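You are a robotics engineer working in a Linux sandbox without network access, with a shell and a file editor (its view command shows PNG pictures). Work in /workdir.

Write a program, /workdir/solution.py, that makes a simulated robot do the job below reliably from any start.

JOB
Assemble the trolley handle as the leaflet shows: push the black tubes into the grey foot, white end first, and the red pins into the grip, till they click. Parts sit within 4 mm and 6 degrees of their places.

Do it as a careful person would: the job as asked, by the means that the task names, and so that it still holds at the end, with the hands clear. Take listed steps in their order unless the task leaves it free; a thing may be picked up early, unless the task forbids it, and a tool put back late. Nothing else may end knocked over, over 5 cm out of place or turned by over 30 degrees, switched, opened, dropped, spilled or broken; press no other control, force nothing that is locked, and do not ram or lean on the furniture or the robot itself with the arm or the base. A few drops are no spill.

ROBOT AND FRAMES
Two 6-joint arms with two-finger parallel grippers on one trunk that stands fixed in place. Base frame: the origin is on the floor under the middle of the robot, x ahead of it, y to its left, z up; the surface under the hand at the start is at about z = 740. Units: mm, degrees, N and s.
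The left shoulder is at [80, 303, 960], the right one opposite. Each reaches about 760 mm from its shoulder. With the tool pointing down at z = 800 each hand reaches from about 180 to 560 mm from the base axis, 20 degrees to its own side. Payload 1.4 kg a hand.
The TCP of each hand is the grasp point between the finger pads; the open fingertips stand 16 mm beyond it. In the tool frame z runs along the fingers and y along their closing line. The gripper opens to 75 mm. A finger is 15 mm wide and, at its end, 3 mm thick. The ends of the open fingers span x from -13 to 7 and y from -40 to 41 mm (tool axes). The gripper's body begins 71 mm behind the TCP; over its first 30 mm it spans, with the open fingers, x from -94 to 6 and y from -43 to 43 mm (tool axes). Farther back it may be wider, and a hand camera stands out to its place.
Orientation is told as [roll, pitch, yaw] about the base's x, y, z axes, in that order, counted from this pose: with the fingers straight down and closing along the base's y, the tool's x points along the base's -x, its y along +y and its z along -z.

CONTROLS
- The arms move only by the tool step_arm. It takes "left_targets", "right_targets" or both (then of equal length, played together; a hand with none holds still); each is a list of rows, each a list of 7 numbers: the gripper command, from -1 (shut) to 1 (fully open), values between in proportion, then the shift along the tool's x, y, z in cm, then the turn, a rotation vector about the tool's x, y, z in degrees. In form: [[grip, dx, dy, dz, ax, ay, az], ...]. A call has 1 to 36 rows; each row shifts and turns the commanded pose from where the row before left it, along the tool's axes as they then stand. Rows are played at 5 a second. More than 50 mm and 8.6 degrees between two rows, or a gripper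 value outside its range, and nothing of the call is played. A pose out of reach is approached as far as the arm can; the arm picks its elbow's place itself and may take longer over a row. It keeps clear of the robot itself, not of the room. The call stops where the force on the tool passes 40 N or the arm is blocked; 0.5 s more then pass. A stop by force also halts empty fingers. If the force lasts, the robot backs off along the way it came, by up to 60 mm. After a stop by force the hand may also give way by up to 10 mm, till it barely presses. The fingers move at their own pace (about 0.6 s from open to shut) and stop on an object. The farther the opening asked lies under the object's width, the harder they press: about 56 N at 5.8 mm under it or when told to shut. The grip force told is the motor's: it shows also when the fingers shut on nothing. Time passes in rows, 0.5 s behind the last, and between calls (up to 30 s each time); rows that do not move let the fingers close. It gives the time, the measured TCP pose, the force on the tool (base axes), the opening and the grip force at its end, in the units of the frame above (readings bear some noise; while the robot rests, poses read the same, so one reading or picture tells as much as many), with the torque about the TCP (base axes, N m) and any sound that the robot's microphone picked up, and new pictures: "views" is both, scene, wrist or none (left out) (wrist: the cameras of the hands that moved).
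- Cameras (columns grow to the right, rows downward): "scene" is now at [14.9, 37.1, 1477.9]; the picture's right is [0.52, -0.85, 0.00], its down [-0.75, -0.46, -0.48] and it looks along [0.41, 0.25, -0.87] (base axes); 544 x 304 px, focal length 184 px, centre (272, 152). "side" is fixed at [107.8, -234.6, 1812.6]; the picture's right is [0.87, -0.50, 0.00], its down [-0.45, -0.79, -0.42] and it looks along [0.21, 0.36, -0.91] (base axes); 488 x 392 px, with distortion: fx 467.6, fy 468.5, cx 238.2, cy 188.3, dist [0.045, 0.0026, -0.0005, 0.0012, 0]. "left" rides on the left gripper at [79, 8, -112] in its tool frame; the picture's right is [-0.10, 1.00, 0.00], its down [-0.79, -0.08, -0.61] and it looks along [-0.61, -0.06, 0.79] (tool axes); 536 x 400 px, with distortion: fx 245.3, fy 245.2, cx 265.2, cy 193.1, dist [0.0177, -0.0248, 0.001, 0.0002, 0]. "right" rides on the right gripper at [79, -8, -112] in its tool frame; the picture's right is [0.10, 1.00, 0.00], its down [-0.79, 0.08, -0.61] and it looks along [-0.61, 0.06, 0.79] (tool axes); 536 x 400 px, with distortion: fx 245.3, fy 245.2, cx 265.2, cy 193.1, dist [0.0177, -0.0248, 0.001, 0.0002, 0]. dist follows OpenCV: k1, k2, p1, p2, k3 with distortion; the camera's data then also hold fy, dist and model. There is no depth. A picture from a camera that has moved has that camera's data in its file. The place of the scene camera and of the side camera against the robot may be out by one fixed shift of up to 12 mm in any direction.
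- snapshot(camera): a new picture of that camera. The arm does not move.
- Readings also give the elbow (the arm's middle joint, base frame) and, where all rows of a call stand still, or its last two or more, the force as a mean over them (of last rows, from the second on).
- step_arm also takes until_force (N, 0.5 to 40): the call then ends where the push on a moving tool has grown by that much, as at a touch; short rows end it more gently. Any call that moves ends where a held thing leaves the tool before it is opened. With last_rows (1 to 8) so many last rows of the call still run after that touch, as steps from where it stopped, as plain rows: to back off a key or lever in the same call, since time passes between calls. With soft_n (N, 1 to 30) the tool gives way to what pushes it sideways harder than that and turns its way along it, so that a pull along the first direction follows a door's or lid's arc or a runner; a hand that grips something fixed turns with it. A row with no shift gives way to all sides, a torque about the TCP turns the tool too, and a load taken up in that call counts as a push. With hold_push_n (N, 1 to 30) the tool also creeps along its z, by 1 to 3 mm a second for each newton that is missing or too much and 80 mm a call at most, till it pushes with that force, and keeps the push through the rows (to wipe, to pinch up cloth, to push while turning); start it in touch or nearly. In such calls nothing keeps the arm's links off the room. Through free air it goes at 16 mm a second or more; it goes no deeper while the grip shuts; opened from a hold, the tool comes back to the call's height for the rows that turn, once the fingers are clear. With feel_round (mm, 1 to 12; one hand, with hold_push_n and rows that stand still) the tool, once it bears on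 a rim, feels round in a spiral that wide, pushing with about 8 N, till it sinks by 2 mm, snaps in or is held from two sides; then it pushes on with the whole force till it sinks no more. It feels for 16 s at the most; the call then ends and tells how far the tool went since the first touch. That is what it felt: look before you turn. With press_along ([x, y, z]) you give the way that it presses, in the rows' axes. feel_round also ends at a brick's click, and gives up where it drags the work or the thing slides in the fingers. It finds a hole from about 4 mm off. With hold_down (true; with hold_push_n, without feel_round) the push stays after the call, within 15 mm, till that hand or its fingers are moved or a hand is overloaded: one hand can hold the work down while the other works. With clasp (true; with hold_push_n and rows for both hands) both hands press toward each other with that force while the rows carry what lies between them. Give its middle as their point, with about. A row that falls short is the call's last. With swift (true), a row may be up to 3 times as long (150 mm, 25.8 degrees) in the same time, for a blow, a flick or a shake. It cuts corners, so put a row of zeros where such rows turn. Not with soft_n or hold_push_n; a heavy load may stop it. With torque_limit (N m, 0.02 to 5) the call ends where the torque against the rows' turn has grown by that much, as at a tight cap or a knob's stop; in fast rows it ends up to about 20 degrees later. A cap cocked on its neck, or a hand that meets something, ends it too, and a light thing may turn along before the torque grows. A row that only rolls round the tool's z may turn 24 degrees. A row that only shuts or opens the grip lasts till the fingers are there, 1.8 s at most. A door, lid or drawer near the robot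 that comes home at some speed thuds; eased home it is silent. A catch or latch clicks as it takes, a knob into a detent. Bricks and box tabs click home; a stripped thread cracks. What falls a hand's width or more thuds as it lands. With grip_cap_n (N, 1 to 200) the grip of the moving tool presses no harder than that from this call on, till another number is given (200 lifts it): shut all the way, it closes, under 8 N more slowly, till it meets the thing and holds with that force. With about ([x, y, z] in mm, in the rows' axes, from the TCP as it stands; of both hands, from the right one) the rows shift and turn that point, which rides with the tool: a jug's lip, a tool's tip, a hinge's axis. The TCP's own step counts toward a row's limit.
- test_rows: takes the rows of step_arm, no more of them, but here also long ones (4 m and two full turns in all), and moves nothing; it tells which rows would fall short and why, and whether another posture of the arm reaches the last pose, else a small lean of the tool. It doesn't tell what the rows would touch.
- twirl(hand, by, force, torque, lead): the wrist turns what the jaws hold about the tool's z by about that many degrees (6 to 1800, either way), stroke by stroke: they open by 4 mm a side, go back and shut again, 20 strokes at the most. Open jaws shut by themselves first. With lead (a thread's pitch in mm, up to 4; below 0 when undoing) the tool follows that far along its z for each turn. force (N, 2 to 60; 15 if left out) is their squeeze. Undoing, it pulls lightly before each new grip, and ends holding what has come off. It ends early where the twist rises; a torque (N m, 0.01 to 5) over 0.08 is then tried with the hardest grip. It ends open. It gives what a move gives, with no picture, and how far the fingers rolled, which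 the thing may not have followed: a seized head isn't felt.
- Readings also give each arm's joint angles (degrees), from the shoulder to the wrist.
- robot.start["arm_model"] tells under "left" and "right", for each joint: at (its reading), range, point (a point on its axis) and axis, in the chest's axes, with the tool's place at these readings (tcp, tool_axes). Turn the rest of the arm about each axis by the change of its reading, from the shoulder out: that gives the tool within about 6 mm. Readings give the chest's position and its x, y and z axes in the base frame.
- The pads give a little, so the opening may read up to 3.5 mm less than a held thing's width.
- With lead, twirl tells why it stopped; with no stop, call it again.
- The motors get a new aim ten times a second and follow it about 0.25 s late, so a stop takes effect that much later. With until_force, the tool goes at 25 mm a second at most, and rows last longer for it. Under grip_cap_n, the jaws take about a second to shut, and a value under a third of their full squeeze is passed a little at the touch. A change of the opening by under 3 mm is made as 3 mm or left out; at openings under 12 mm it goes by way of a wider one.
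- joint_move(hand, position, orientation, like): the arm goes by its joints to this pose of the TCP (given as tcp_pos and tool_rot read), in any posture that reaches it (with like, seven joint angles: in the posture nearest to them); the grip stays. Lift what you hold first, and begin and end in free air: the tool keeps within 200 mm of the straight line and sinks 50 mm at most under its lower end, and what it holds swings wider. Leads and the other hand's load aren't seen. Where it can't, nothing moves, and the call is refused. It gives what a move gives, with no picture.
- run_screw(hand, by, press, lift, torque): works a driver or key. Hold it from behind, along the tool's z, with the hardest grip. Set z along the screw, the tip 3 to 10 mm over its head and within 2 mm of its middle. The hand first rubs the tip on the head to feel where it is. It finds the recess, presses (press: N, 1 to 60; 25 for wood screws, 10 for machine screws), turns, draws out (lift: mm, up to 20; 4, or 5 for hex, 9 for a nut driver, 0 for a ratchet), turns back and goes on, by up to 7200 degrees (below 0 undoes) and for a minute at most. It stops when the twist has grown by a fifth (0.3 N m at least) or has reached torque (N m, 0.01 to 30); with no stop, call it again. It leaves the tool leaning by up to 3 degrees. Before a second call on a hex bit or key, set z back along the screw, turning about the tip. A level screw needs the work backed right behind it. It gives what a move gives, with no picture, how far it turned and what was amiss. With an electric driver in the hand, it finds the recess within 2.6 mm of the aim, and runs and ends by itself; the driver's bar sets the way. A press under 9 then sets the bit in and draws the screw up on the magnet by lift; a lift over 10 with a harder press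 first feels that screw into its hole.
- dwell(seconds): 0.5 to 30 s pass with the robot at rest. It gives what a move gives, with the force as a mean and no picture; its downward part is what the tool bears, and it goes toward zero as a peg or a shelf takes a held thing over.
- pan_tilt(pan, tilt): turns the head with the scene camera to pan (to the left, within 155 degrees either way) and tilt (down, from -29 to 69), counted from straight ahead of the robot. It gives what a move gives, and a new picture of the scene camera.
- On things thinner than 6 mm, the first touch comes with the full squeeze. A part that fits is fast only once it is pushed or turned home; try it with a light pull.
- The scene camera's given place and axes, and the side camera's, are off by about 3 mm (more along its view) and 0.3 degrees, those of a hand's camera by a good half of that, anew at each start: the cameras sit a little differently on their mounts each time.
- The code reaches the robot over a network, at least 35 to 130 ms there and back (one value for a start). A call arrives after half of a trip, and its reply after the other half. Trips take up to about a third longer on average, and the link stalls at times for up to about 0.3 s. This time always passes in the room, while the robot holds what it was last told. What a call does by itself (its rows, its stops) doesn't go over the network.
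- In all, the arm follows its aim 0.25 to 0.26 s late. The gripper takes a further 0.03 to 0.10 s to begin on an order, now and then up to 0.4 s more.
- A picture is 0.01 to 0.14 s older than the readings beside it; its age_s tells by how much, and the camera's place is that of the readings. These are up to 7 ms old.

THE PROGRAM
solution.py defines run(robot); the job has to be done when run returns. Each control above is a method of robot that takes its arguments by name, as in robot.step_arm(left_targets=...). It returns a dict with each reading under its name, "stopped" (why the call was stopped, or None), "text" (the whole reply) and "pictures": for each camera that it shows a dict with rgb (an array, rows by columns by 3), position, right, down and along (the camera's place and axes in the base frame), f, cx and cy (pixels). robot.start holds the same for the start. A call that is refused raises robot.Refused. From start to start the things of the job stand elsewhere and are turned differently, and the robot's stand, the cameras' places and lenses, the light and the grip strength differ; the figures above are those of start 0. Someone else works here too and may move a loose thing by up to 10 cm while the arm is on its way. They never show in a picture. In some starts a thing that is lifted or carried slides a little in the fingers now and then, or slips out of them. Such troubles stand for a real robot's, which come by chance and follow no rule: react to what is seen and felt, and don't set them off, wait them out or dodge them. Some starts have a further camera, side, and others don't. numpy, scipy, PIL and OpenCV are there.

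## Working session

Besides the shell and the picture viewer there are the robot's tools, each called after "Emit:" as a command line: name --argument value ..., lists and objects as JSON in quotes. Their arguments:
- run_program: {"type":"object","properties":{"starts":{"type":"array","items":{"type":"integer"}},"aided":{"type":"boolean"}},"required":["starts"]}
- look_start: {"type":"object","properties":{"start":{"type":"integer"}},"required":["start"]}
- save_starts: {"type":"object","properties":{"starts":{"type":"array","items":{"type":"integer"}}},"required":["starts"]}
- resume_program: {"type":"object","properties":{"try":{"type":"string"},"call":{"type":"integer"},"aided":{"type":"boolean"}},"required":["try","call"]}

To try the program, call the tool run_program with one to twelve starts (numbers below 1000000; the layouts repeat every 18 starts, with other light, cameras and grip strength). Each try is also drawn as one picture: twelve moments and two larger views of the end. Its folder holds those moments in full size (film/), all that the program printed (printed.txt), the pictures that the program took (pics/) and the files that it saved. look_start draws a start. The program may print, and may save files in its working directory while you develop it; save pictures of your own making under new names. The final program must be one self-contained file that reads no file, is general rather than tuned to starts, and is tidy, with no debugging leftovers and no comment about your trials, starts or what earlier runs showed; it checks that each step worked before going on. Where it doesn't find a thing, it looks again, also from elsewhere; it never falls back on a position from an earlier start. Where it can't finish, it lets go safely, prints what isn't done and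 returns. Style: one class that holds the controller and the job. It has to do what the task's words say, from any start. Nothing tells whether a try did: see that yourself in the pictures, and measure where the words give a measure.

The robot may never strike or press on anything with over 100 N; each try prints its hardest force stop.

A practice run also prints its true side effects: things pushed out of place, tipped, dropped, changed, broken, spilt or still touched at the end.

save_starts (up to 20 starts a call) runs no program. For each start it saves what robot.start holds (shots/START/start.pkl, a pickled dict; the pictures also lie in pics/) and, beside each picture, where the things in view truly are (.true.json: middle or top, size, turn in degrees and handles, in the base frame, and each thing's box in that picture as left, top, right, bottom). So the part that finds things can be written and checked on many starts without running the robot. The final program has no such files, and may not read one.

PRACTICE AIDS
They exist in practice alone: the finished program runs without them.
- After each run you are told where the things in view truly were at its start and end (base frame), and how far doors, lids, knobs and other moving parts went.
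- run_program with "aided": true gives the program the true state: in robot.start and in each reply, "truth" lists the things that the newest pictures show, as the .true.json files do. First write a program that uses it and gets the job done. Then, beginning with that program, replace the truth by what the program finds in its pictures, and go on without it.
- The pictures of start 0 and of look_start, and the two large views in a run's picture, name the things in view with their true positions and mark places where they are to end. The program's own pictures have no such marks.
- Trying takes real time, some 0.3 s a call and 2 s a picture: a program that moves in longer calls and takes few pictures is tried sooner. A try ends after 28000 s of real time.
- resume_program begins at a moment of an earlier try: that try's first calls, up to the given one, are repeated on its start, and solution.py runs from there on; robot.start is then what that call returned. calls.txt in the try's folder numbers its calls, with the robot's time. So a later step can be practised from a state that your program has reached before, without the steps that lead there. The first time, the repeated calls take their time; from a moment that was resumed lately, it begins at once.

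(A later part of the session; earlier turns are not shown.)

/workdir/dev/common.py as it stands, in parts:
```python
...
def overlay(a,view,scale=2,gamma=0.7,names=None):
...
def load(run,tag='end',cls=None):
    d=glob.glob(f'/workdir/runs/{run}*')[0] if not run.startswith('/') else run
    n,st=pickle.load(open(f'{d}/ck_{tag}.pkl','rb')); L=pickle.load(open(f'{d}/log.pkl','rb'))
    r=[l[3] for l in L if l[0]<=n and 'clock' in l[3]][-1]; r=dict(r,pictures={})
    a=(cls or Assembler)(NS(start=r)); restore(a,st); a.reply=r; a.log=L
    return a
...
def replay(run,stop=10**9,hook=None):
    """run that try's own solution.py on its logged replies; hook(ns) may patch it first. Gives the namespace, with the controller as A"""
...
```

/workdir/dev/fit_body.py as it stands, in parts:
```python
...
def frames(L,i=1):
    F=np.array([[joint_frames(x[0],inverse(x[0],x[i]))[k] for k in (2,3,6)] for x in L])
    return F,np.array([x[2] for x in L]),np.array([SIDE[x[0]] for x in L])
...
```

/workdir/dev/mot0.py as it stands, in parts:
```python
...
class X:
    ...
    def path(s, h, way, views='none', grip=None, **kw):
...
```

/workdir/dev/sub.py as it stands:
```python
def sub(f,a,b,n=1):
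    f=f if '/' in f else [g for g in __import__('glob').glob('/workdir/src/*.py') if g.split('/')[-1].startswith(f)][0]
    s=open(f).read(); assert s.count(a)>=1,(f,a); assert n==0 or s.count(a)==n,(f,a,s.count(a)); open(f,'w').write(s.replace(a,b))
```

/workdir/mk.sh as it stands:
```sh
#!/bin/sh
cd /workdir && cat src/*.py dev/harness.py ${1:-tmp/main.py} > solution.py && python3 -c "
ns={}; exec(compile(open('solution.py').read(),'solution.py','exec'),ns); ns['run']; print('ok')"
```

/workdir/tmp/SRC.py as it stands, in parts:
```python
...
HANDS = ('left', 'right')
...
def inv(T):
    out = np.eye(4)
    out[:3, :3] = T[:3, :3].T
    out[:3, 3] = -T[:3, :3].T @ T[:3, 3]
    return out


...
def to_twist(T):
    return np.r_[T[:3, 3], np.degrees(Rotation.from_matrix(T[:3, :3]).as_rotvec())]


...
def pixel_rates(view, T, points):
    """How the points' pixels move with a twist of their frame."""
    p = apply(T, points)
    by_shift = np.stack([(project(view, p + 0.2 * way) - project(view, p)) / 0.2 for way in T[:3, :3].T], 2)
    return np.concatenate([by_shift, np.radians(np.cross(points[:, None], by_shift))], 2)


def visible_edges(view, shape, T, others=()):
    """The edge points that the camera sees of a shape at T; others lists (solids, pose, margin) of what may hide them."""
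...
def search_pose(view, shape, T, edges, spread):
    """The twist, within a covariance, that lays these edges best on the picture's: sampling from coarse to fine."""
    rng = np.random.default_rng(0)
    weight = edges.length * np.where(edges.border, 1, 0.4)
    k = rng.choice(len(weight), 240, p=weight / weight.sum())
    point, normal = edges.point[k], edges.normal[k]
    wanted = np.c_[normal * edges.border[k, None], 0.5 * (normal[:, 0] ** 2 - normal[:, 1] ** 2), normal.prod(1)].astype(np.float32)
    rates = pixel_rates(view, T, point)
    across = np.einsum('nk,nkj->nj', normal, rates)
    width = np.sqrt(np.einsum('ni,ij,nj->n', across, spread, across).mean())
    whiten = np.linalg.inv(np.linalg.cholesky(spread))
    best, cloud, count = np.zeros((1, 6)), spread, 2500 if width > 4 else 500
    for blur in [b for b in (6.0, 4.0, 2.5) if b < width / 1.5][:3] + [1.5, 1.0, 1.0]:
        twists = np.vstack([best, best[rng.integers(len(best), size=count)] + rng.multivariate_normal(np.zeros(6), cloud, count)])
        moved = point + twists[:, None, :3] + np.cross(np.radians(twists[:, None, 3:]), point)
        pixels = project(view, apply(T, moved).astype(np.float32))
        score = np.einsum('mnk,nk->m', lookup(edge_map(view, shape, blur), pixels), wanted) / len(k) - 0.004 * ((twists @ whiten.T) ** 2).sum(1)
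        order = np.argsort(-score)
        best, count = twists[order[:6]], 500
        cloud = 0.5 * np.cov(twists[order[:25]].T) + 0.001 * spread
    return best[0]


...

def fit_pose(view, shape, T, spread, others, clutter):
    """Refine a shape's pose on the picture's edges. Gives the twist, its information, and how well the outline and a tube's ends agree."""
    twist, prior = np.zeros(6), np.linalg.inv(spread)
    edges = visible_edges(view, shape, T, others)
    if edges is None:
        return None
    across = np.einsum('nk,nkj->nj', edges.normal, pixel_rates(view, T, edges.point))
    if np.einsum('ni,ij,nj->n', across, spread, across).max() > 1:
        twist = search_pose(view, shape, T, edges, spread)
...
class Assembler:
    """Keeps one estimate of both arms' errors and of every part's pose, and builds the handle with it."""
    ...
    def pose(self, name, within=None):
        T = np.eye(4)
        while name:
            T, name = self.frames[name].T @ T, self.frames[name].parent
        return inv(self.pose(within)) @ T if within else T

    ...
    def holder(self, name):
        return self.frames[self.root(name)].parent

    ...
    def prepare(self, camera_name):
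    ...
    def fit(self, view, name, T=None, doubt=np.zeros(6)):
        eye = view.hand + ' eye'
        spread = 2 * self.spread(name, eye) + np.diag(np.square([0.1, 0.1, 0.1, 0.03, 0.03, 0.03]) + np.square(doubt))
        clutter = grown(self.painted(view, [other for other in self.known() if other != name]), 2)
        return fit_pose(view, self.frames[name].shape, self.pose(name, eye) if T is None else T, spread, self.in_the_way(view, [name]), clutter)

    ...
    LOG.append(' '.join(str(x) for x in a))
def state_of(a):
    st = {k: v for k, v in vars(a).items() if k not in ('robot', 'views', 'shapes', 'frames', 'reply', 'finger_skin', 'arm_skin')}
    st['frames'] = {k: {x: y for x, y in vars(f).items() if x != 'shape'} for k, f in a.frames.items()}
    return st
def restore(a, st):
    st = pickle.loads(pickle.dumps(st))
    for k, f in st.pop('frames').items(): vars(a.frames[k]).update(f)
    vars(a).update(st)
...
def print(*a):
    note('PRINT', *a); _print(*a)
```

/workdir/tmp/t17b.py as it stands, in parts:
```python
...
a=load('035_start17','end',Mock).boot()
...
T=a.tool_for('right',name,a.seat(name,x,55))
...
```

```bash
cd /workdir && cat dev/common.py && ls dev && grep -n "bezel" runs/040_start123/notes.txt | head -60 | cut -c1-200
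```

```text
import pickle,glob,time,sys,os
os.environ['OMP_NUM_THREADS']='1'
SRC=''.join(open(f).read() for f in sorted(glob.glob('/workdir/src/*.py')))+open('/workdir/dev/harness.py').read()
open('/workdir/tmp/SRC.py','w').write(SRC)
exec(compile(SRC,'/workdir/tmp/SRC.py','exec'))
def truth_parts(truth):
    out=[]
    for t in truth:
        k=KIND.get(t['name'])
        if k:
            T=flat(t['centre'][0],t['centre'][1],t['centre'][2],t['yaw']+dict(grip=90,block=90,pin=90).get(k,0))
            if k=='grip': T=T@shift(0,1.5,0)
            out.append((k,T))
    return out
def survey_log(s): return pickle.load(open(glob.glob(f'/workdir/runs/00[89]_start{s}/log.pkl')[0],'rb'))
def all_truth(L):
    d={}
    for l in L:
        for t in l.get('truth',[]): d[(t['name'],round(t['centre'][0]/8),round(t['centre'][1]/8))]=t
    return truth_parts(d.values())
def compare(a,tr,show=True):
    pairs=[]
    for n in a.known():
        T=a.pose(n); c=[TT for k,TT in tr if k==kind_of(n)]
        if c: pairs.append((n,T,min(c,key=lambda TT:np.linalg.norm(TT[:2,3]-T[:2,3]))))
    good=[p for p in pairs if a.frames[p[0]].seen>=0] or pairs
    A=np.array([p[1][:2,3] for p in good]);B=np.array([p[2][:2,3] for p in good]); ca,cb=A.mean(0),B.mean(0)
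    z=((B-cb)@[1,1j]*np.conj((A-ca)@[1,1j])).sum(); G=flat(*cb,0,np.degrees(np.angle(z)))@shift(*-ca,0)
    o=f'gauge {(cb-ca).round(0)} {np.degrees(np.angle(z)):.1f} |'
    for n,T,TT in pairs:
        e=to_twist(inv(TT)@G@T); yw=wrap(yaw_of(G@T)-yaw_of(TT),180 if kind_of(n) in('inner','block') else 360)
        o+=f" {n[:2]}{'' if a.frames[n].seen>=0 else '?'}{'!' if a.frames[n].missed>a.frames[n].seen else ''} {np.linalg.norm(e[:2]):.1f}/{yw:.0f}"
    return o+' missing '+str([n for n in THINGS if n not in a.known()])*(len(a.known())<10)
def overlay(a,view,scale=2,gamma=0.7,names=None):
    im=cv2.resize((255*(view.rgb[...,::-1]/255)**gamma).astype(np.uint8),None,fx=scale,fy=scale,interpolation=cv2.INTER_CUBIC)
    for n in names or a.known():
        sh=a.frames[n].shape; sh.outline=getattr(sh,'outline',sh.body)
        e=visible_edges(view,sh,inv(a.camera(view))@a.pose(n),a.in_the_way(view,[n]))
        if e is None: continue
        ok=a.frames[n].seen==view.clock
        for u,b in zip(e.pixel,e.border): cv2.circle(im,tuple((((u+0.5)*scale-0.5)*8).astype(int)),5,((0,255,255) if b else (0,160,0)) if ok else (0,0,255),-1,cv2.LINE_AA,3)
    return im[::-1,::-1] if view.hand else im
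def load(run,tag='end',cls=None):
    d=glob.glob(f'/workdir/runs/{run}*')[0] if not run.startswith('/') else run
    n,st=pickle.load(open(f'{d}/ck_{tag}.pkl','rb')); L=pickle.load(open(f'{d}/log.pkl','rb'))
    r=[l[3] for l in L if l[0]<=n and 'clock' in l[3]][-1]; r=dict(r,pictures={})
    a=(cls or Assembler)(NS(start=r)); restore(a,st); a.reply=r; a.log=L
    return a
class Done(BaseException): pass
class Replay:
    """plays back the logged replies of a run, with its pictures"""
    Refused=Exception
    def __init__(s,run,stop=10**9):
        from PIL import Image
        s.d=glob.glob(f'/workdir/runs/{run}')[0]; s.L=pickle.load(open(f'{s.d}/log.pkl','rb')); s.i=0; s.stop=stop; s.n=s.L[0][0]; s.files={}
        for cam in ('left','right','scene','side'):
            idx=[i for i,l in enumerate(s.L) if cam in l[3].get('pictures',{})]; fs=sorted(glob.glob(f'{s.d}/pics/*_{cam}.png'),key=lambda f:int(f.split('/')[-1].split('_')[0]))
            for i,f in zip(idx[::-1],fs[::-1]): s.files[i,cam]=f
        s.start=s.get(0)
    def get(s,i):
        r=s.L[i][3]
        return {**r,'pictures':{c:{**p,'rgb':cv2.imread(s.files[i,c])[...,::-1].copy()} for c,p in r.get('pictures',{}).items() if (i,c) in s.files}}
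    def __getattr__(s,name):
        def call(**kw):
            s.i+=1
            if s.i>=len(s.L) or s.L[s.i][0]>s.stop: raise Done()
            if s.L[s.i][1]!=name: print('replay diverged at',s.L[s.i][0],name,s.L[s.i][1]); raise Done()
            s.n=s.L[s.i][0]
            return s.get(s.i)
        return call
def replay(run,stop=10**9,hook=None):
    """run that try's own solution.py on its logged replies; hook(ns) may patch it first. Gives the namespace, with the controller as A"""
    R=Replay(run,stop); ns={}; src=open(f'{R.d}/solution.py').read(); exec(compile(src,f'{R.d}/solution.py','exec'),ns)
    init=ns['Assembler'].__init__
    def keep(a,robot): ns['A']=a; init(a,robot)
    ns['Assembler'].__init__=keep; ns['checkpoint']=lambda *a:None; ns['R']=R
    if hook: hook(ns)
    cwd=os.getcwd(); os.makedirs('/tmp/rp',exist_ok=True); os.chdir('/tmp/rp')
    try: ns['run'](R)
    except Done: pass
    os.chdir(cwd); return ns
base0.py
bundle.py
calls.py
collect_tests.py
common.py
fit_body.py
fitdev.py
fiterr.py
fitkin.py
fric.py
geo.py
harness.py
lib.py
main_bak.py
mkck.py
mock.py
mock_all.py
mot0.py
parts_fit.py
plan_map.py
scene_check.py
shapes.py
sheet.py
stops.py
sub.py
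vis.py
63:[354 466s] join bezel 0
64:[354 466s] fetch bezel
65:[354 466s] shift_part left bezel
66:[356 472s] grasp left bezel
68:[377 508s] grasp right bezel
70:[399 542s] engage bezel 0
75:PRINT Trouble: the bezel does not come into line
81:[435 586s] join bezel 0
82:[435 586s] fetch bezel
83:[437 590s] grasp right bezel
85:[460 619s] engage bezel 0
90:PRINT Trouble: the bezel does not come into line
96:[498 666s] join bezel 0
97:[498 666s] fetch bezel
98:[500 670s] grasp right bezel
100:[527 705s] engage bezel 0
105:PRINT Trouble: the bezel does not come into line
111:[564 751s] join bezel 0
112:[564 751s] fetch bezel
113:[566 754s] grasp right bezel
115:[590 786s] engage bezel 0
120:PRINT Trouble: the bezel does not come into line
126:[628 833s] join bezel 0
127:[628 833s] fetch bezel
128:[630 837s] grasp right bezel
130:[654 869s] engage bezel 0
135:PRINT Trouble: the bezel does not come into line
141:[694 918s] join bezel 0
142:[694 918s] fetch bezel
143:[696 921s] grasp right bezel
145:[719 953s] engage bezel 0
152:[727 966s] slide bezel 0 2
153:[727 966s] push_home bezel 0
158:review bezel -3.1
160:CK 2bezel call 738 t 985.6
317:[1181 1694s] join bezel 0
318:review bezel -6.7
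```

```bash
cd /workdir && sed -n 63,92p runs/040_start123/notes.txt | cut -c1-230; sed -n 140,160p runs/040_start123/notes.txt | cut -c1-230
cat > tmp/cap.py <<'E'
import sys; sys.path.insert(0,'dev')
from common import *
import copy
run,stop=sys.argv[1],int(sys.argv[2])
caps=[]
def hook(ns):
    A=ns['Assembler']; m=A.measure
    def measure(a,view,name):
        if name=='bezel' and a.holder(name) in HANDS:
            st=pickle.dumps(ns['state_of'](a)); before=a.pose(name,a.holder(name)).copy()
            r=m(a,view,name)
            caps.append((ns['R'].n,st,{k:v for k,v in a.reply.items()},view.hand,r))
            print(ns['R'].n,view.hand,r,to_twist(a.frames[a.holder(name)].hold.G@before).round(1),to_twist(a.frames[a.holder(name)].hold.G@a.pose(name,a.holder(name))).round(1),file=sys.stderr)
            return r
        return m(a,view,name)
    A.measure=measure
replay(run,stop,hook)
pickle.dump(caps,open(f'tmp/caps_{run}.pkl','wb'))
E
timeout 550 python3 tmp/cap.py 040_start123 470 2>&1 | tail -40
```

```text
[354 466s] join bezel 0
[354 466s] fetch bezel
[354 466s] shift_part left bezel
[356 472s] grasp left bezel
[371 497s] release left
[377 508s] grasp right bezel
[389 526s] grasp left foot
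[399 542s] engage bezel 0
     true [   0.4 -250.9    3. ] yaw 10.0 10.0 z [740.0, 773.0] [740.0, 766.0] est [   0.1 -251.9    8.7] sd [0.4, 0.4, 0.54, 0.41, 0.31, 0.17]
     true [   2.4 -240.1    3. ] yaw 10.0 10.0 z [740.0, 772.0] [740.0, 766.0] est [   1.6 -240.     8.6] sd [0.38, 0.56, 0.53, 0.4, 0.41, 0.17]
     true [   2.4 -240.1    3. ] yaw 10.0 10.0 z [740.0, 772.0] [740.0, 766.0] est [   1.9 -240.7    9.2] sd [0.36, 0.4, 0.52, 0.4, 0.33, 0.16]
     true [   2.5 -239.1    5. ] yaw 10.0 10.0 z [740.0, 775.0] [740.0, 766.0] est [   2.6 -240.6    9.9] sd [0.36, 0.52, 0.5, 0.4, 0.32, 0.16]
PRINT Trouble: the bezel does not come into line
   at Trouble attempt:1968 > fit_next:1989 > join:1938 > enter:1899 > engage:1791 > aim:1760
[423 569s] recover
[428 576s] release right
[432 581s] release left
[435 586s] search
[435 586s] join bezel 0
[435 586s] fetch bezel
[437 590s] grasp right bezel
[451 605s] grasp left foot
[460 619s] engage bezel 0
     true [   2.2 -252.2    2. ] yaw 10.0 10.0 z [740.0, 770.0] [740.0, 766.0] est [   3.6 -253.5    6.9] sd [0.4, 0.41, 0.55, 0.41, 0.31, 0.17]
     true [   1.4 -239.9    2. ] yaw 10.0 10.0 z [740.0, 771.0] [740.0, 766.0] est [   2.5 -239.6    7.5] sd [0.36, 0.58, 0.53, 0.41, 0.33, 0.17]
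     true [   1.4 -239.9    3. ] yaw 10.0 10.0 z [740.0, 772.0] [740.0, 766.0] est [   3.  -239.9    8. ] sd [0.36, 0.6, 0.53, 0.4, 0.38, 0.16]
     true [   2.4 -240.1    4. ] yaw 10.0 10.0 z [740.0, 773.0] [740.0, 766.0] est [   3.7 -240.3    8.5] sd [0.35, 0.61, 0.5, 0.4, 0.32, 0.16]
PRINT Trouble: the bezel does not come into line
   at Trouble attempt:1968 > fit_next:1989 > join:1938 > enter:1899 > engage:1791 > aim:1760
[484 647s] recover
[694 918s] search
[694 918s] join bezel 0
[694 918s] fetch bezel
[696 921s] grasp right bezel
[710 939s] grasp left foot
[719 953s] engage bezel 0
     true [  -2.4 -251.7    4. ] yaw 9.0 9.0 z [744.0, 771.0] [740.0, 766.0] est [  -0.4 -252.1    4. ] sd [0.38, 0.36, 0.38, 0.31, 0.24, 0.16]
     true [  -1.7 -240.7    3. ] yaw 9.0 9.0 z [743.0, 770.0] [740.0, 766.0] est [  -0.1 -241.     2.9] sd [0.35, 0.39, 0.36, 0.29, 0.24, 0.14]
shove 16 0 [724] off [ 0.2 16.3 -0.3] rot [ 0.1  0.1 -0.1] FR [-1.6, -1.8, 0.5] FL [0.1, 0.2, 17.7] w 35.3 25.0
shove 11 0.3 [725] off [ 0.7 10.8 -0. ] rot [-0.2  0.  -0. ] FR [-1.3, -1.8, 2.1] FL [0.3, 0.1, 18.6] w 35.3 25.0
shove 5 0.8 [726] off [0.8 2.6 0.3] rot [ 0.3  0.1 -0.1] FR [0.1, 1.1, 0.8] FL [1.4, -1.0, 18.2] w 35.3 25.0
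     true [  -1.4 -219.5    0. ] yaw 9.0 9.0 z [740.0, 766.0] [740.0, 766.0] est [   0.5 -220.5   -0.3] sd [0.36, 0.45, 0.37, 0.32, 0.28, 0.16]
[727 966s] slide bezel 0 2
[727 966s] push_home bezel 0
shove 0 4 [728] off [ 0.3 -0.  -0.1] rot [ 0.1  0.4 -0. ] FR [-1.6, -1.1, 0.0] FL [0.1, -1.3, 17.7] w 35.3 25.0
shove -2 7 [729] off [ 0.3 -0.1  0.5] rot [-0.5  0.3  0.1] FR [-2.9, -2.6, 0.7] FL [-3.2, -0.2, 15.7] w 35.3 25.0
[729 971s] release right
[732 976s] release left
review bezel -3.1
     true [  -1.2 -218.5    0. ] yaw 9.0 9.0 z [740.0, 766.0] [740.0, 766.0] est [  -0.1 -215.     0.3] sd [0.23, 1.15, 0.26, 0.14, 0.23, 0.12]
CK 2bezel call 738 t 985.6
EXC TypeError("print() got an unexpected keyword argument 'file'") drive:2068 > body:2110 > must:2099 > attempt:1968 > fit_next:1989 > join:1938 > enter:1894 > fetch:1694 > relocate:1537 > shift_part:1461 > lift:1404 > check_hold:1412 > look:1140 > study:962 > measure:13
```

```bash
cd /workdir && sed -i 's/            print(ns\[/            _print(ns[/; s/,file=sys.stderr//' tmp/cap.py && timeout 570 python3 tmp/cap.py 040_start123 470 2>&1 | tail -40
```

```text
EXC NameError("name '_print' is not defined") drive:2068 > body:2110 > must:2099 > attempt:1968 > fit_next:1989 > join:1938 > enter:1894 > fetch:1694 > relocate:1537 > shift_part:1461 > lift:1404 > check_hold:1412 > look:1140 > study:962 > measure:13
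```

```bash
cd /workdir && sed -i 's/            _print(ns\[/            print(ns[/' tmp/cap.py && time timeout 570 python3 tmp/cap.py 040_start123 470 2>&1 | tail -40
```

```text
366 left True [ 0.4 -0.   2.6 -0.   0.2 -0. ] [ 1.5 -0.2  1.7  0.   0.8 -0.2]
369 left True [ 1.5 -0.2  1.7  0.   0.8 -0.2] [ 1.6 -0.3  1.3 -0.   1.1 -0.2]
386 right True [-0.  -0.  -0.4 -0.   0.1  0. ] [-0.8 -0.  -0.3  0.2 -0.2  0.1]
389 right True [-0.8 -0.  -0.3  0.2 -0.2  0.1] [ 0.6 -0.1  2.8  0.2 -3.1  0. ]
392 left None [ 0.6 -0.1  2.9  0.1 -3.1  0. ] [ 0.6 -0.1  2.9  0.1 -3.1  0. ]
394 left None [ 0.6 -0.1  2.9  0.1 -3.1  0. ] [ 0.6 -0.1  2.9  0.1 -3.1  0. ]
400 right True [ 0.6 -0.1  3.   0.1 -3.   0. ] [ 0.6 -0.1  2.9  0.1 -3.2  0.1]
400 left None [ 0.6 -0.1  3.   0.1 -3.2  0.1] [ 0.6 -0.1  3.   0.1 -3.2  0.1]
406 right True [ 0.6 -0.1  3.   0.1 -3.2  0.1] [ 0.1 -0.1  3.8  0.  -3.7  0.1]
406 left None [ 0.1 -0.1  3.8  0.  -3.7  0.1] [ 0.1 -0.1  3.8  0.  -3.7  0.1]
412 right True [ 0.1 -0.1  3.9  0.  -3.7  0.1] [ 0.1 -0.1  4.5  0.  -4.6  0.1]
412 left None [ 0.1 -0.1  4.5  0.  -4.6  0.1] [ 0.1 -0.1  4.5  0.  -4.6  0.1]
418 right True [ 0.1 -0.1  4.5  0.  -4.6  0.1] [ 0.1 -0.   4.7  0.  -4.9  0.2]
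418 left None [ 0.1 -0.   4.7  0.  -4.9  0.2] [ 0.1 -0.   4.7  0.  -4.9  0.2]
Trouble: the bezel does not come into line
426 right True [ 0.1 -0.   4.7  0.  -4.9  0.2] [-1.6 -0.   3.2  0.  -3.1  0.2]
448 right True [-1.  -0.   0.6 -0.   0.2 -0. ] [-1.7  0.   0.5  0.2  0.3  0. ]
451 right True [-1.7  0.   0.5  0.2  0.3  0. ] [-0.5 -0.   3.   0.2 -1.8 -0. ]
454 left None [-0.5 -0.1  3.   0.2 -1.8 -0. ] [-0.5 -0.1  3.   0.2 -1.8 -0. ]
456 left None [-0.5 -0.   3.1  0.2 -1.8 -0. ] [-0.5 -0.   3.1  0.2 -1.8 -0. ]
461 right True [-0.5 -0.   3.1  0.2 -1.8 -0. ] [-0.3 -0.1  3.4  0.2 -2.5 -0.1]
461 left None [-0.3 -0.1  3.4  0.2 -2.5 -0.1] [-0.3 -0.1  3.4  0.2 -2.5 -0.1]
467 right True [-0.3 -0.1  3.5  0.2 -2.5 -0.1] [-0.8 -0.1  3.9  0.2 -3.1 -0.1]
467 left None [-0.8 -0.1  3.9  0.2 -3.1 -0.1] [-0.8 -0.1  3.9  0.2 -3.1 -0.1]
real	0m48.465s
user	0m46.494s
sys	0m1.219s
```

```bash
cd /workdir && cat > tmp/cap2.py <<'E'
import sys; sys.path.insert(0,'dev')
from common import *
caps=pickle.load(open('tmp/caps_040_start123.pkl','rb'))
ims=[]
for n,st,reply,hand,r in caps:
    if hand!='right' or n not in (386,389,451): continue
    a=Assembler(NS(start=dict(reply,pictures={}))); restore(a,pickle.loads(st)); a.reply=reply
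    v=a.prepare('right'); v.clock=-5
    row=[overlay(a,v,3,0.5,['foot'])]
    row.append(overlay(a,v,3,0.5,['bezel']))
    P0=a.P.copy(); T0=a.frames['bezel'].T.copy()
    f=a.fit(v,'bezel'); print(n,'wide',f.twist.round(1),round(f.support,3),round(f.agreement,3),f.length)
    a.measure(v,'bezel'); row.append(overlay(a,v,3,0.5,['bezel']))
    ims.append(np.hstack([r[150:900,560:1060] for r in row]))
cv2.imwrite('tmp/v.png',np.vstack(ims[:2]))
E
python3 tmp/cap2.py
```

```text
386 wide [-0.7  0.   0.1  0.5 -0.3  0.1] 0.698 1.0 1661.4335741467871
389 wide [ 1.4 -0.2  3.2  0.1 -3.  -0.2] 0.493 0.985 1519.1151905470356
451 wide [ 1.2 -0.1  2.6 -0.  -2.2 -0.1] 0.515 1.0 1525.2407457884456
```

View /workdir/tmp/v.png

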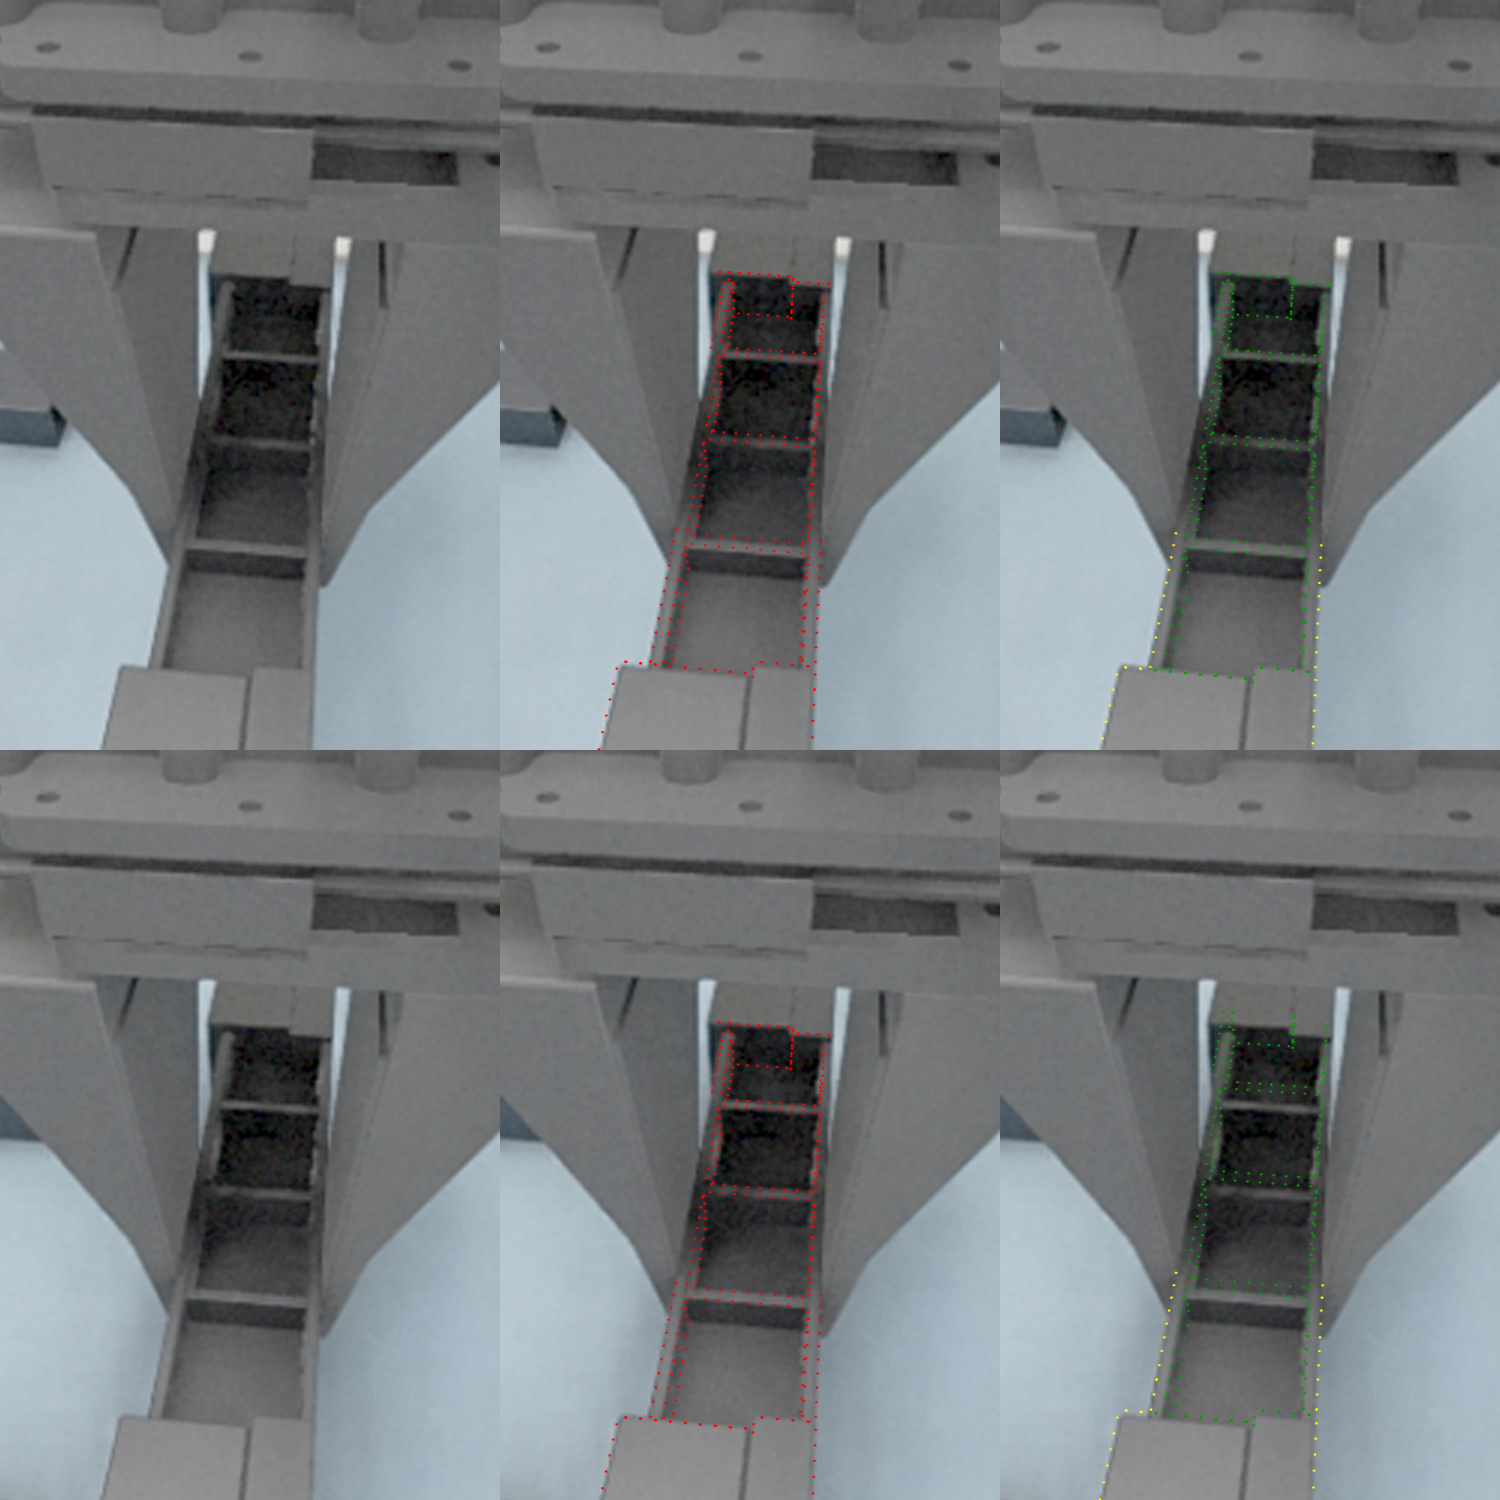

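```bash
cd /workdir && cp -r src tmp/src_041 && cat dev/sub.py && python3 - <<'E'
import sys; sys.path.insert(0,'dev')
from sub import sub
sub('c_','''def fit_pose(view, shape, T, spread, others, clutter):
    """Refine a shape's pose on the picture's edges. Gives the twist, its information, and how well the outline and a tube's ends agree."""
    twist, prior = np.zeros(6), np.linalg.inv(spread)
    edges = visible_edges(view, shape, T, others)
    if edges is None:
        return None
    across = np.einsum('nk,nkj->nj', edges.normal, pixel_rates(view, T, edges.point))
    if np.einsum('ni,ij,nj->n', across, spread, across).max() > 1:
        twist = search_pose(view, shape, T, edges, spread)
    for reach''','''def fit_pose(view, shape, T, spread, others, clutter):
    """Fit a shape to the picture, from the best pose that a search finds and from where it is thought to be."""
    edges = visible_edges(view, shape, T, others)
    if edges is None:
        return None
    starts = [(np.zeros(6), 0.05)]
    across = np.einsum('nk,nkj->nj', edges.normal, pixel_rates(view, T, edges.point))
    if np.einsum('ni,ij,nj->n', across, spread, across).max() > 1:
        starts.append((search_pose(view, shape, T, edges, spread), 0))
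    fits = [(refine_pose(view, shape, T, twist, np.linalg.inv(spread), others, clutter), handicap) for twist, handicap in starts]
    return max(fits, key=lambda pair: pair[0].support + pair[0].agreement - pair[1] if pair[0] else -1)[0]


def refine_pose(view, shape, T, twist, prior, others, clutter):
    """Refine a twist on the picture's edges. Gives it with its information, and how well the outline and a tube's ends agree."""
    for reach''')
E
cat > tmp/cmp.py <<'E'
import sys; sys.path.insert(0,'dev')
import common
from common import *
run,stop=sys.argv[1],int(sys.argv[2])
rows=[]
def hook(ns):
    old=ns['fit_pose']
    def fp(view,shape,T,spread,others,clutter):
        f=old(view,shape,T,spread,others,clutter)
        g=common.refine_pose(view,shape,T,np.zeros(6),np.linalg.inv(spread),others,clutter) if f else None
        if f and g and f.seen>25:
            kind=[k for k,s in ns['A'].shapes.items() if s is shape][0]
            e=visible_edges(view,shape,T,others)
            ac=np.einsum('nk,nkj->nj', e.normal, pixel_rates(view, T, e.point))
            d=np.sqrt(((ac@(f.twist-g.twist))**2).mean())
            rows.append((ns['R'].n,view.hand,kind,d,f.support,g.support,f.agreement,g.agreement,f.seen,f.twist,g.twist))
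        return f
    ns['fit_pose']=fp
replay(run,stop,hook)
pickle.dump(rows,open(f'tmp/cmp_{run}.pkl','wb'))
print(run,len(rows),'differ',sum(r[3]>0.7 for r in rows))
for r in rows:
    if r[3]>0.7 and r[5]+r[7]-0.0>r[4]+r[6]: print(r[0],r[1],r[2],'d %.1f sup %.2f %.2f agr %.2f %.2f seen %.0f'%r[3:9],r[9].round(1),r[10].round(1))
E
(timeout 570 python3 tmp/cmp.py 040_start123 800 > tmp/o1.txt 2>&1 &) ; timeout 570 python3 tmp/cmp.py 040_start105 900 > tmp/o2.txt 2>&1; sleep 20; cat tmp/o1.txt tmp/o2.txt | cut -c1-200
```

```text
def sub(f,a,b,n=1):
    f=f if '/' in f else [g for g in __import__('glob').glob('/workdir/src/*.py') if g.split('/')[-1].startswith(f)][0]
    s=open(f).read(); assert s.count(a)>=1,(f,a); assert n==0 or s.count(a)==n,(f,a,s.count(a)); open(f,'w').write(s.replace(a,b))
Trouble: the bezel does not come into line
Trouble: the bezel does not come into line
Trouble: the bezel does not come into line
Trouble: the bezel does not come into line
Trouble: the bezel does not come into line
040_start123 643 differ 83
9 left foot d 0.9 sup 0.49 0.51 agr 1.00 1.00 seen 546 [ 0.5 -2.2  4.3  0.1 -0.2 -1. ] [ 0.9 -0.9  2.9  0.1 -1.  -0.1]
99 left foot d 1.2 sup 0.54 0.54 agr 0.98 1.00 seen 323 [ 0.2  0.8  0.2  0.4 -0.3  0.2] [ 0.2 -0.   0.3  0.2 -0.3 -0.6]
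153 right inner d 1.0 sup 0.97 1.00 agr 0.98 1.00 seen 1014 [ 0.   6.   1.6  0.2 -0.2 -0. ] [ 0.  -1.1  1.6  0.1 -0.2 -0. ]
153 right inner d 1.0 sup 0.97 1.00 agr 0.98 1.00 seen 1023 [-0.   1.2  1.6  0.1 -0.2  0. ] [-0.  -5.9  1.5  0.  -0.2  0. ]
210 left foot d 1.1 sup 0.56 0.60 agr 0.93 0.90 seen 365 [-0.1  0.8  0.2  0.   0.5 -0.1] [ 0.1 -0.3  0.1 -0.1  0.3 -0.8]
309 left foot d 2.4 sup 0.78 0.75 agr 0.90 0.98 seen 478 [-0.3 -2.2 -0.8 -0.2 -0.3 -0.1] [-0.4 -0.1 -0.6 -0.1 -0.3  0.1]
382 right bezel d 0.8 sup 0.57 0.67 agr 0.97 0.95 seen 654 [ 1.   0.1 -0.1  0.1  0.  -0. ] [ 0.  -0.   0.7  0.1  0.   0. ]
389 right bezel d 3.2 sup 0.49 0.71 agr 0.98 0.99 seen 418 [ 1.4 -0.2  3.2  0.1 -3.  -0.2] [-0.   0.1  0.   0.3  0.1 -0. ]
400 right outer d 1.7 sup 0.77 0.84 agr 0.99 0.94 seen 886 [ 1.1  0.6 -2.9 -0.1 -1.  -0. ] [-0.1 -0.6  0.6 -0.3 -0.2 -0. ]
412 right outer d 1.6 sup 0.66 0.87 agr 1.00 0.98 seen 837 [ 1.7 -0.2 -1.  -0.  -0.3 -0.1] [ 0.8 -1.   2.  -0.2  0.2 -0.2]
426 right bezel d 2.5 sup 0.48 0.53 agr 0.97 1.00 seen 433 [-1.8  0.  -1.4 -0.   2.   0. ] [-0.   0.2  0.3  0.1 -0.1  0.1]
451 right bezel d 2.7 sup 0.52 0.69 agr 1.00 0.97 seen 432 [ 1.2 -0.1  2.6 -0.  -2.2 -0.1] [-0.   0.1 -0.   0.6  0.   0. ]
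517 right bezel d 3.4 sup 0.49 0.68 agr 1.00 0.98 seen 397 [ 1.6 -0.2  3.3  0.  -3.7 -0.3] [-0.   0.1  0.1  0.4 -0.   0. ]
528 left foot d 1.1 sup 0.49 0.51 agr 0.82 0.83 seen 258 [-0.   0.7  0.2  0.1 -0.2  0. ] [-0.2 -0.1  0.7 -0.   0.1 -0.5]
581 right bezel d 3.3 sup 0.43 0.66 agr 0.99 0.97 seen 402 [ 0.9  0.2  4.9  0.3 -4.8  0.2] [-0.   0.1  0.1  0.4  0.   0. ]
636 right bezel d 0.9 sup 0.63 0.63 agr 0.97 0.98 seen 655 [ 0.5 -0.9 -0.3 -0.1  0.1 -0. ] [-0.6 -0.8  1.  -0.1  0.4 -0.1]
644 right bezel d 3.2 sup 0.45 0.70 agr 1.00 0.99 seen 412 [ 0.8  0.2  4.9  0.4 -4.4  0.1] [-0.   0.1  0.2  0.3  0.   0. ]
655 left foot d 0.8 sup 0.53 0.63 agr 0.77 1.00 seen 245 [ 0.3  0.4  0.4  0.  -0.2  0.1] [ 0.2  0.5 -0.8  0.1  0.5  0.1]
DONE
040_start105 796 differ 50
9 left foot d 0.9 sup 0.48 0.53 agr 0.98 0.98 seen 535 [ 0.1 -1.6  1.4  0.2  0.2 -1. ] [ 0.3 -0.4  0.6  0.4 -0.2 -0.1]
36 right pin d 1.0 sup 0.67 0.69 agr 1.00 1.00 seen 127 [-0.7 -0.4 -1.   0.6  0.2  0.1] [-0.5  0.7 -1.5 -1.3  0.2 -0.4]
99 left foot d 1.3 sup 0.51 0.57 agr 1.00 0.97 seen 531 [-0.9  0.6  0.6  0.1  0.1  0. ] [-0.1 -0.4 -0.4 -0.3 -0.5 -0.3]
463 right grip d 1.1 sup 0.53 0.56 agr 1.00 1.00 seen 31 [ 0.   0.6 -0.1  0.  -0.  -0. ] [ 0.2  0.  -0.   0.  -0.  -0. ]
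505 left foot d 1.9 sup 0.64 0.70 agr 0.97 0.93 seen 291 [0.3 1.  0.3 0.  0.3 0.2] [ 0.7 -0.8 -1.2 -0.1  0.4 -0.8]
635 left foot d 0.9 sup 0.52 0.63 agr 0.85 0.94 seen 492 [ 0.6  0.4  0.6  0.1  0.1 -0.1] [ 0.6  0.3 -0.8  0.   0.1  0.1]
704 left outer d 4.8 sup 0.48 0.85 agr 1.00 0.67 seen 416 [-3.5  1.5 -3.   0.1  0.4 -0. ] [-0.1  0.4 -0.8  0.3  0.2 -0.1]
722 right outer d 4.0 sup 0.63 0.88 agr 1.00 1.00 seen 60 [ 1.4 -0.3 -1.   0.  -0.2  0.1] [-0.6  0.1  0.4  0.   0.1 -0. ]
724 right outer d 2.1 sup 0.00 0.75 agr 0.91 0.75 seen 66 [ 0.7 -0.2 -0.6  0.  -0.1  0.1] [-0.2  0.1  0.2  0.   0.  -0. ]
726 right outer d 2.6 sup 0.38 0.71 agr 1.00 0.67 seen 49 [ 0.6 -0.2 -0.5  0.  -0.1  0.1] [-0.5  0.1  0.4 -0.   0.1 -0.1]
```

```bash
cd /workdir && ./mk.sh
```

```text
ok
```

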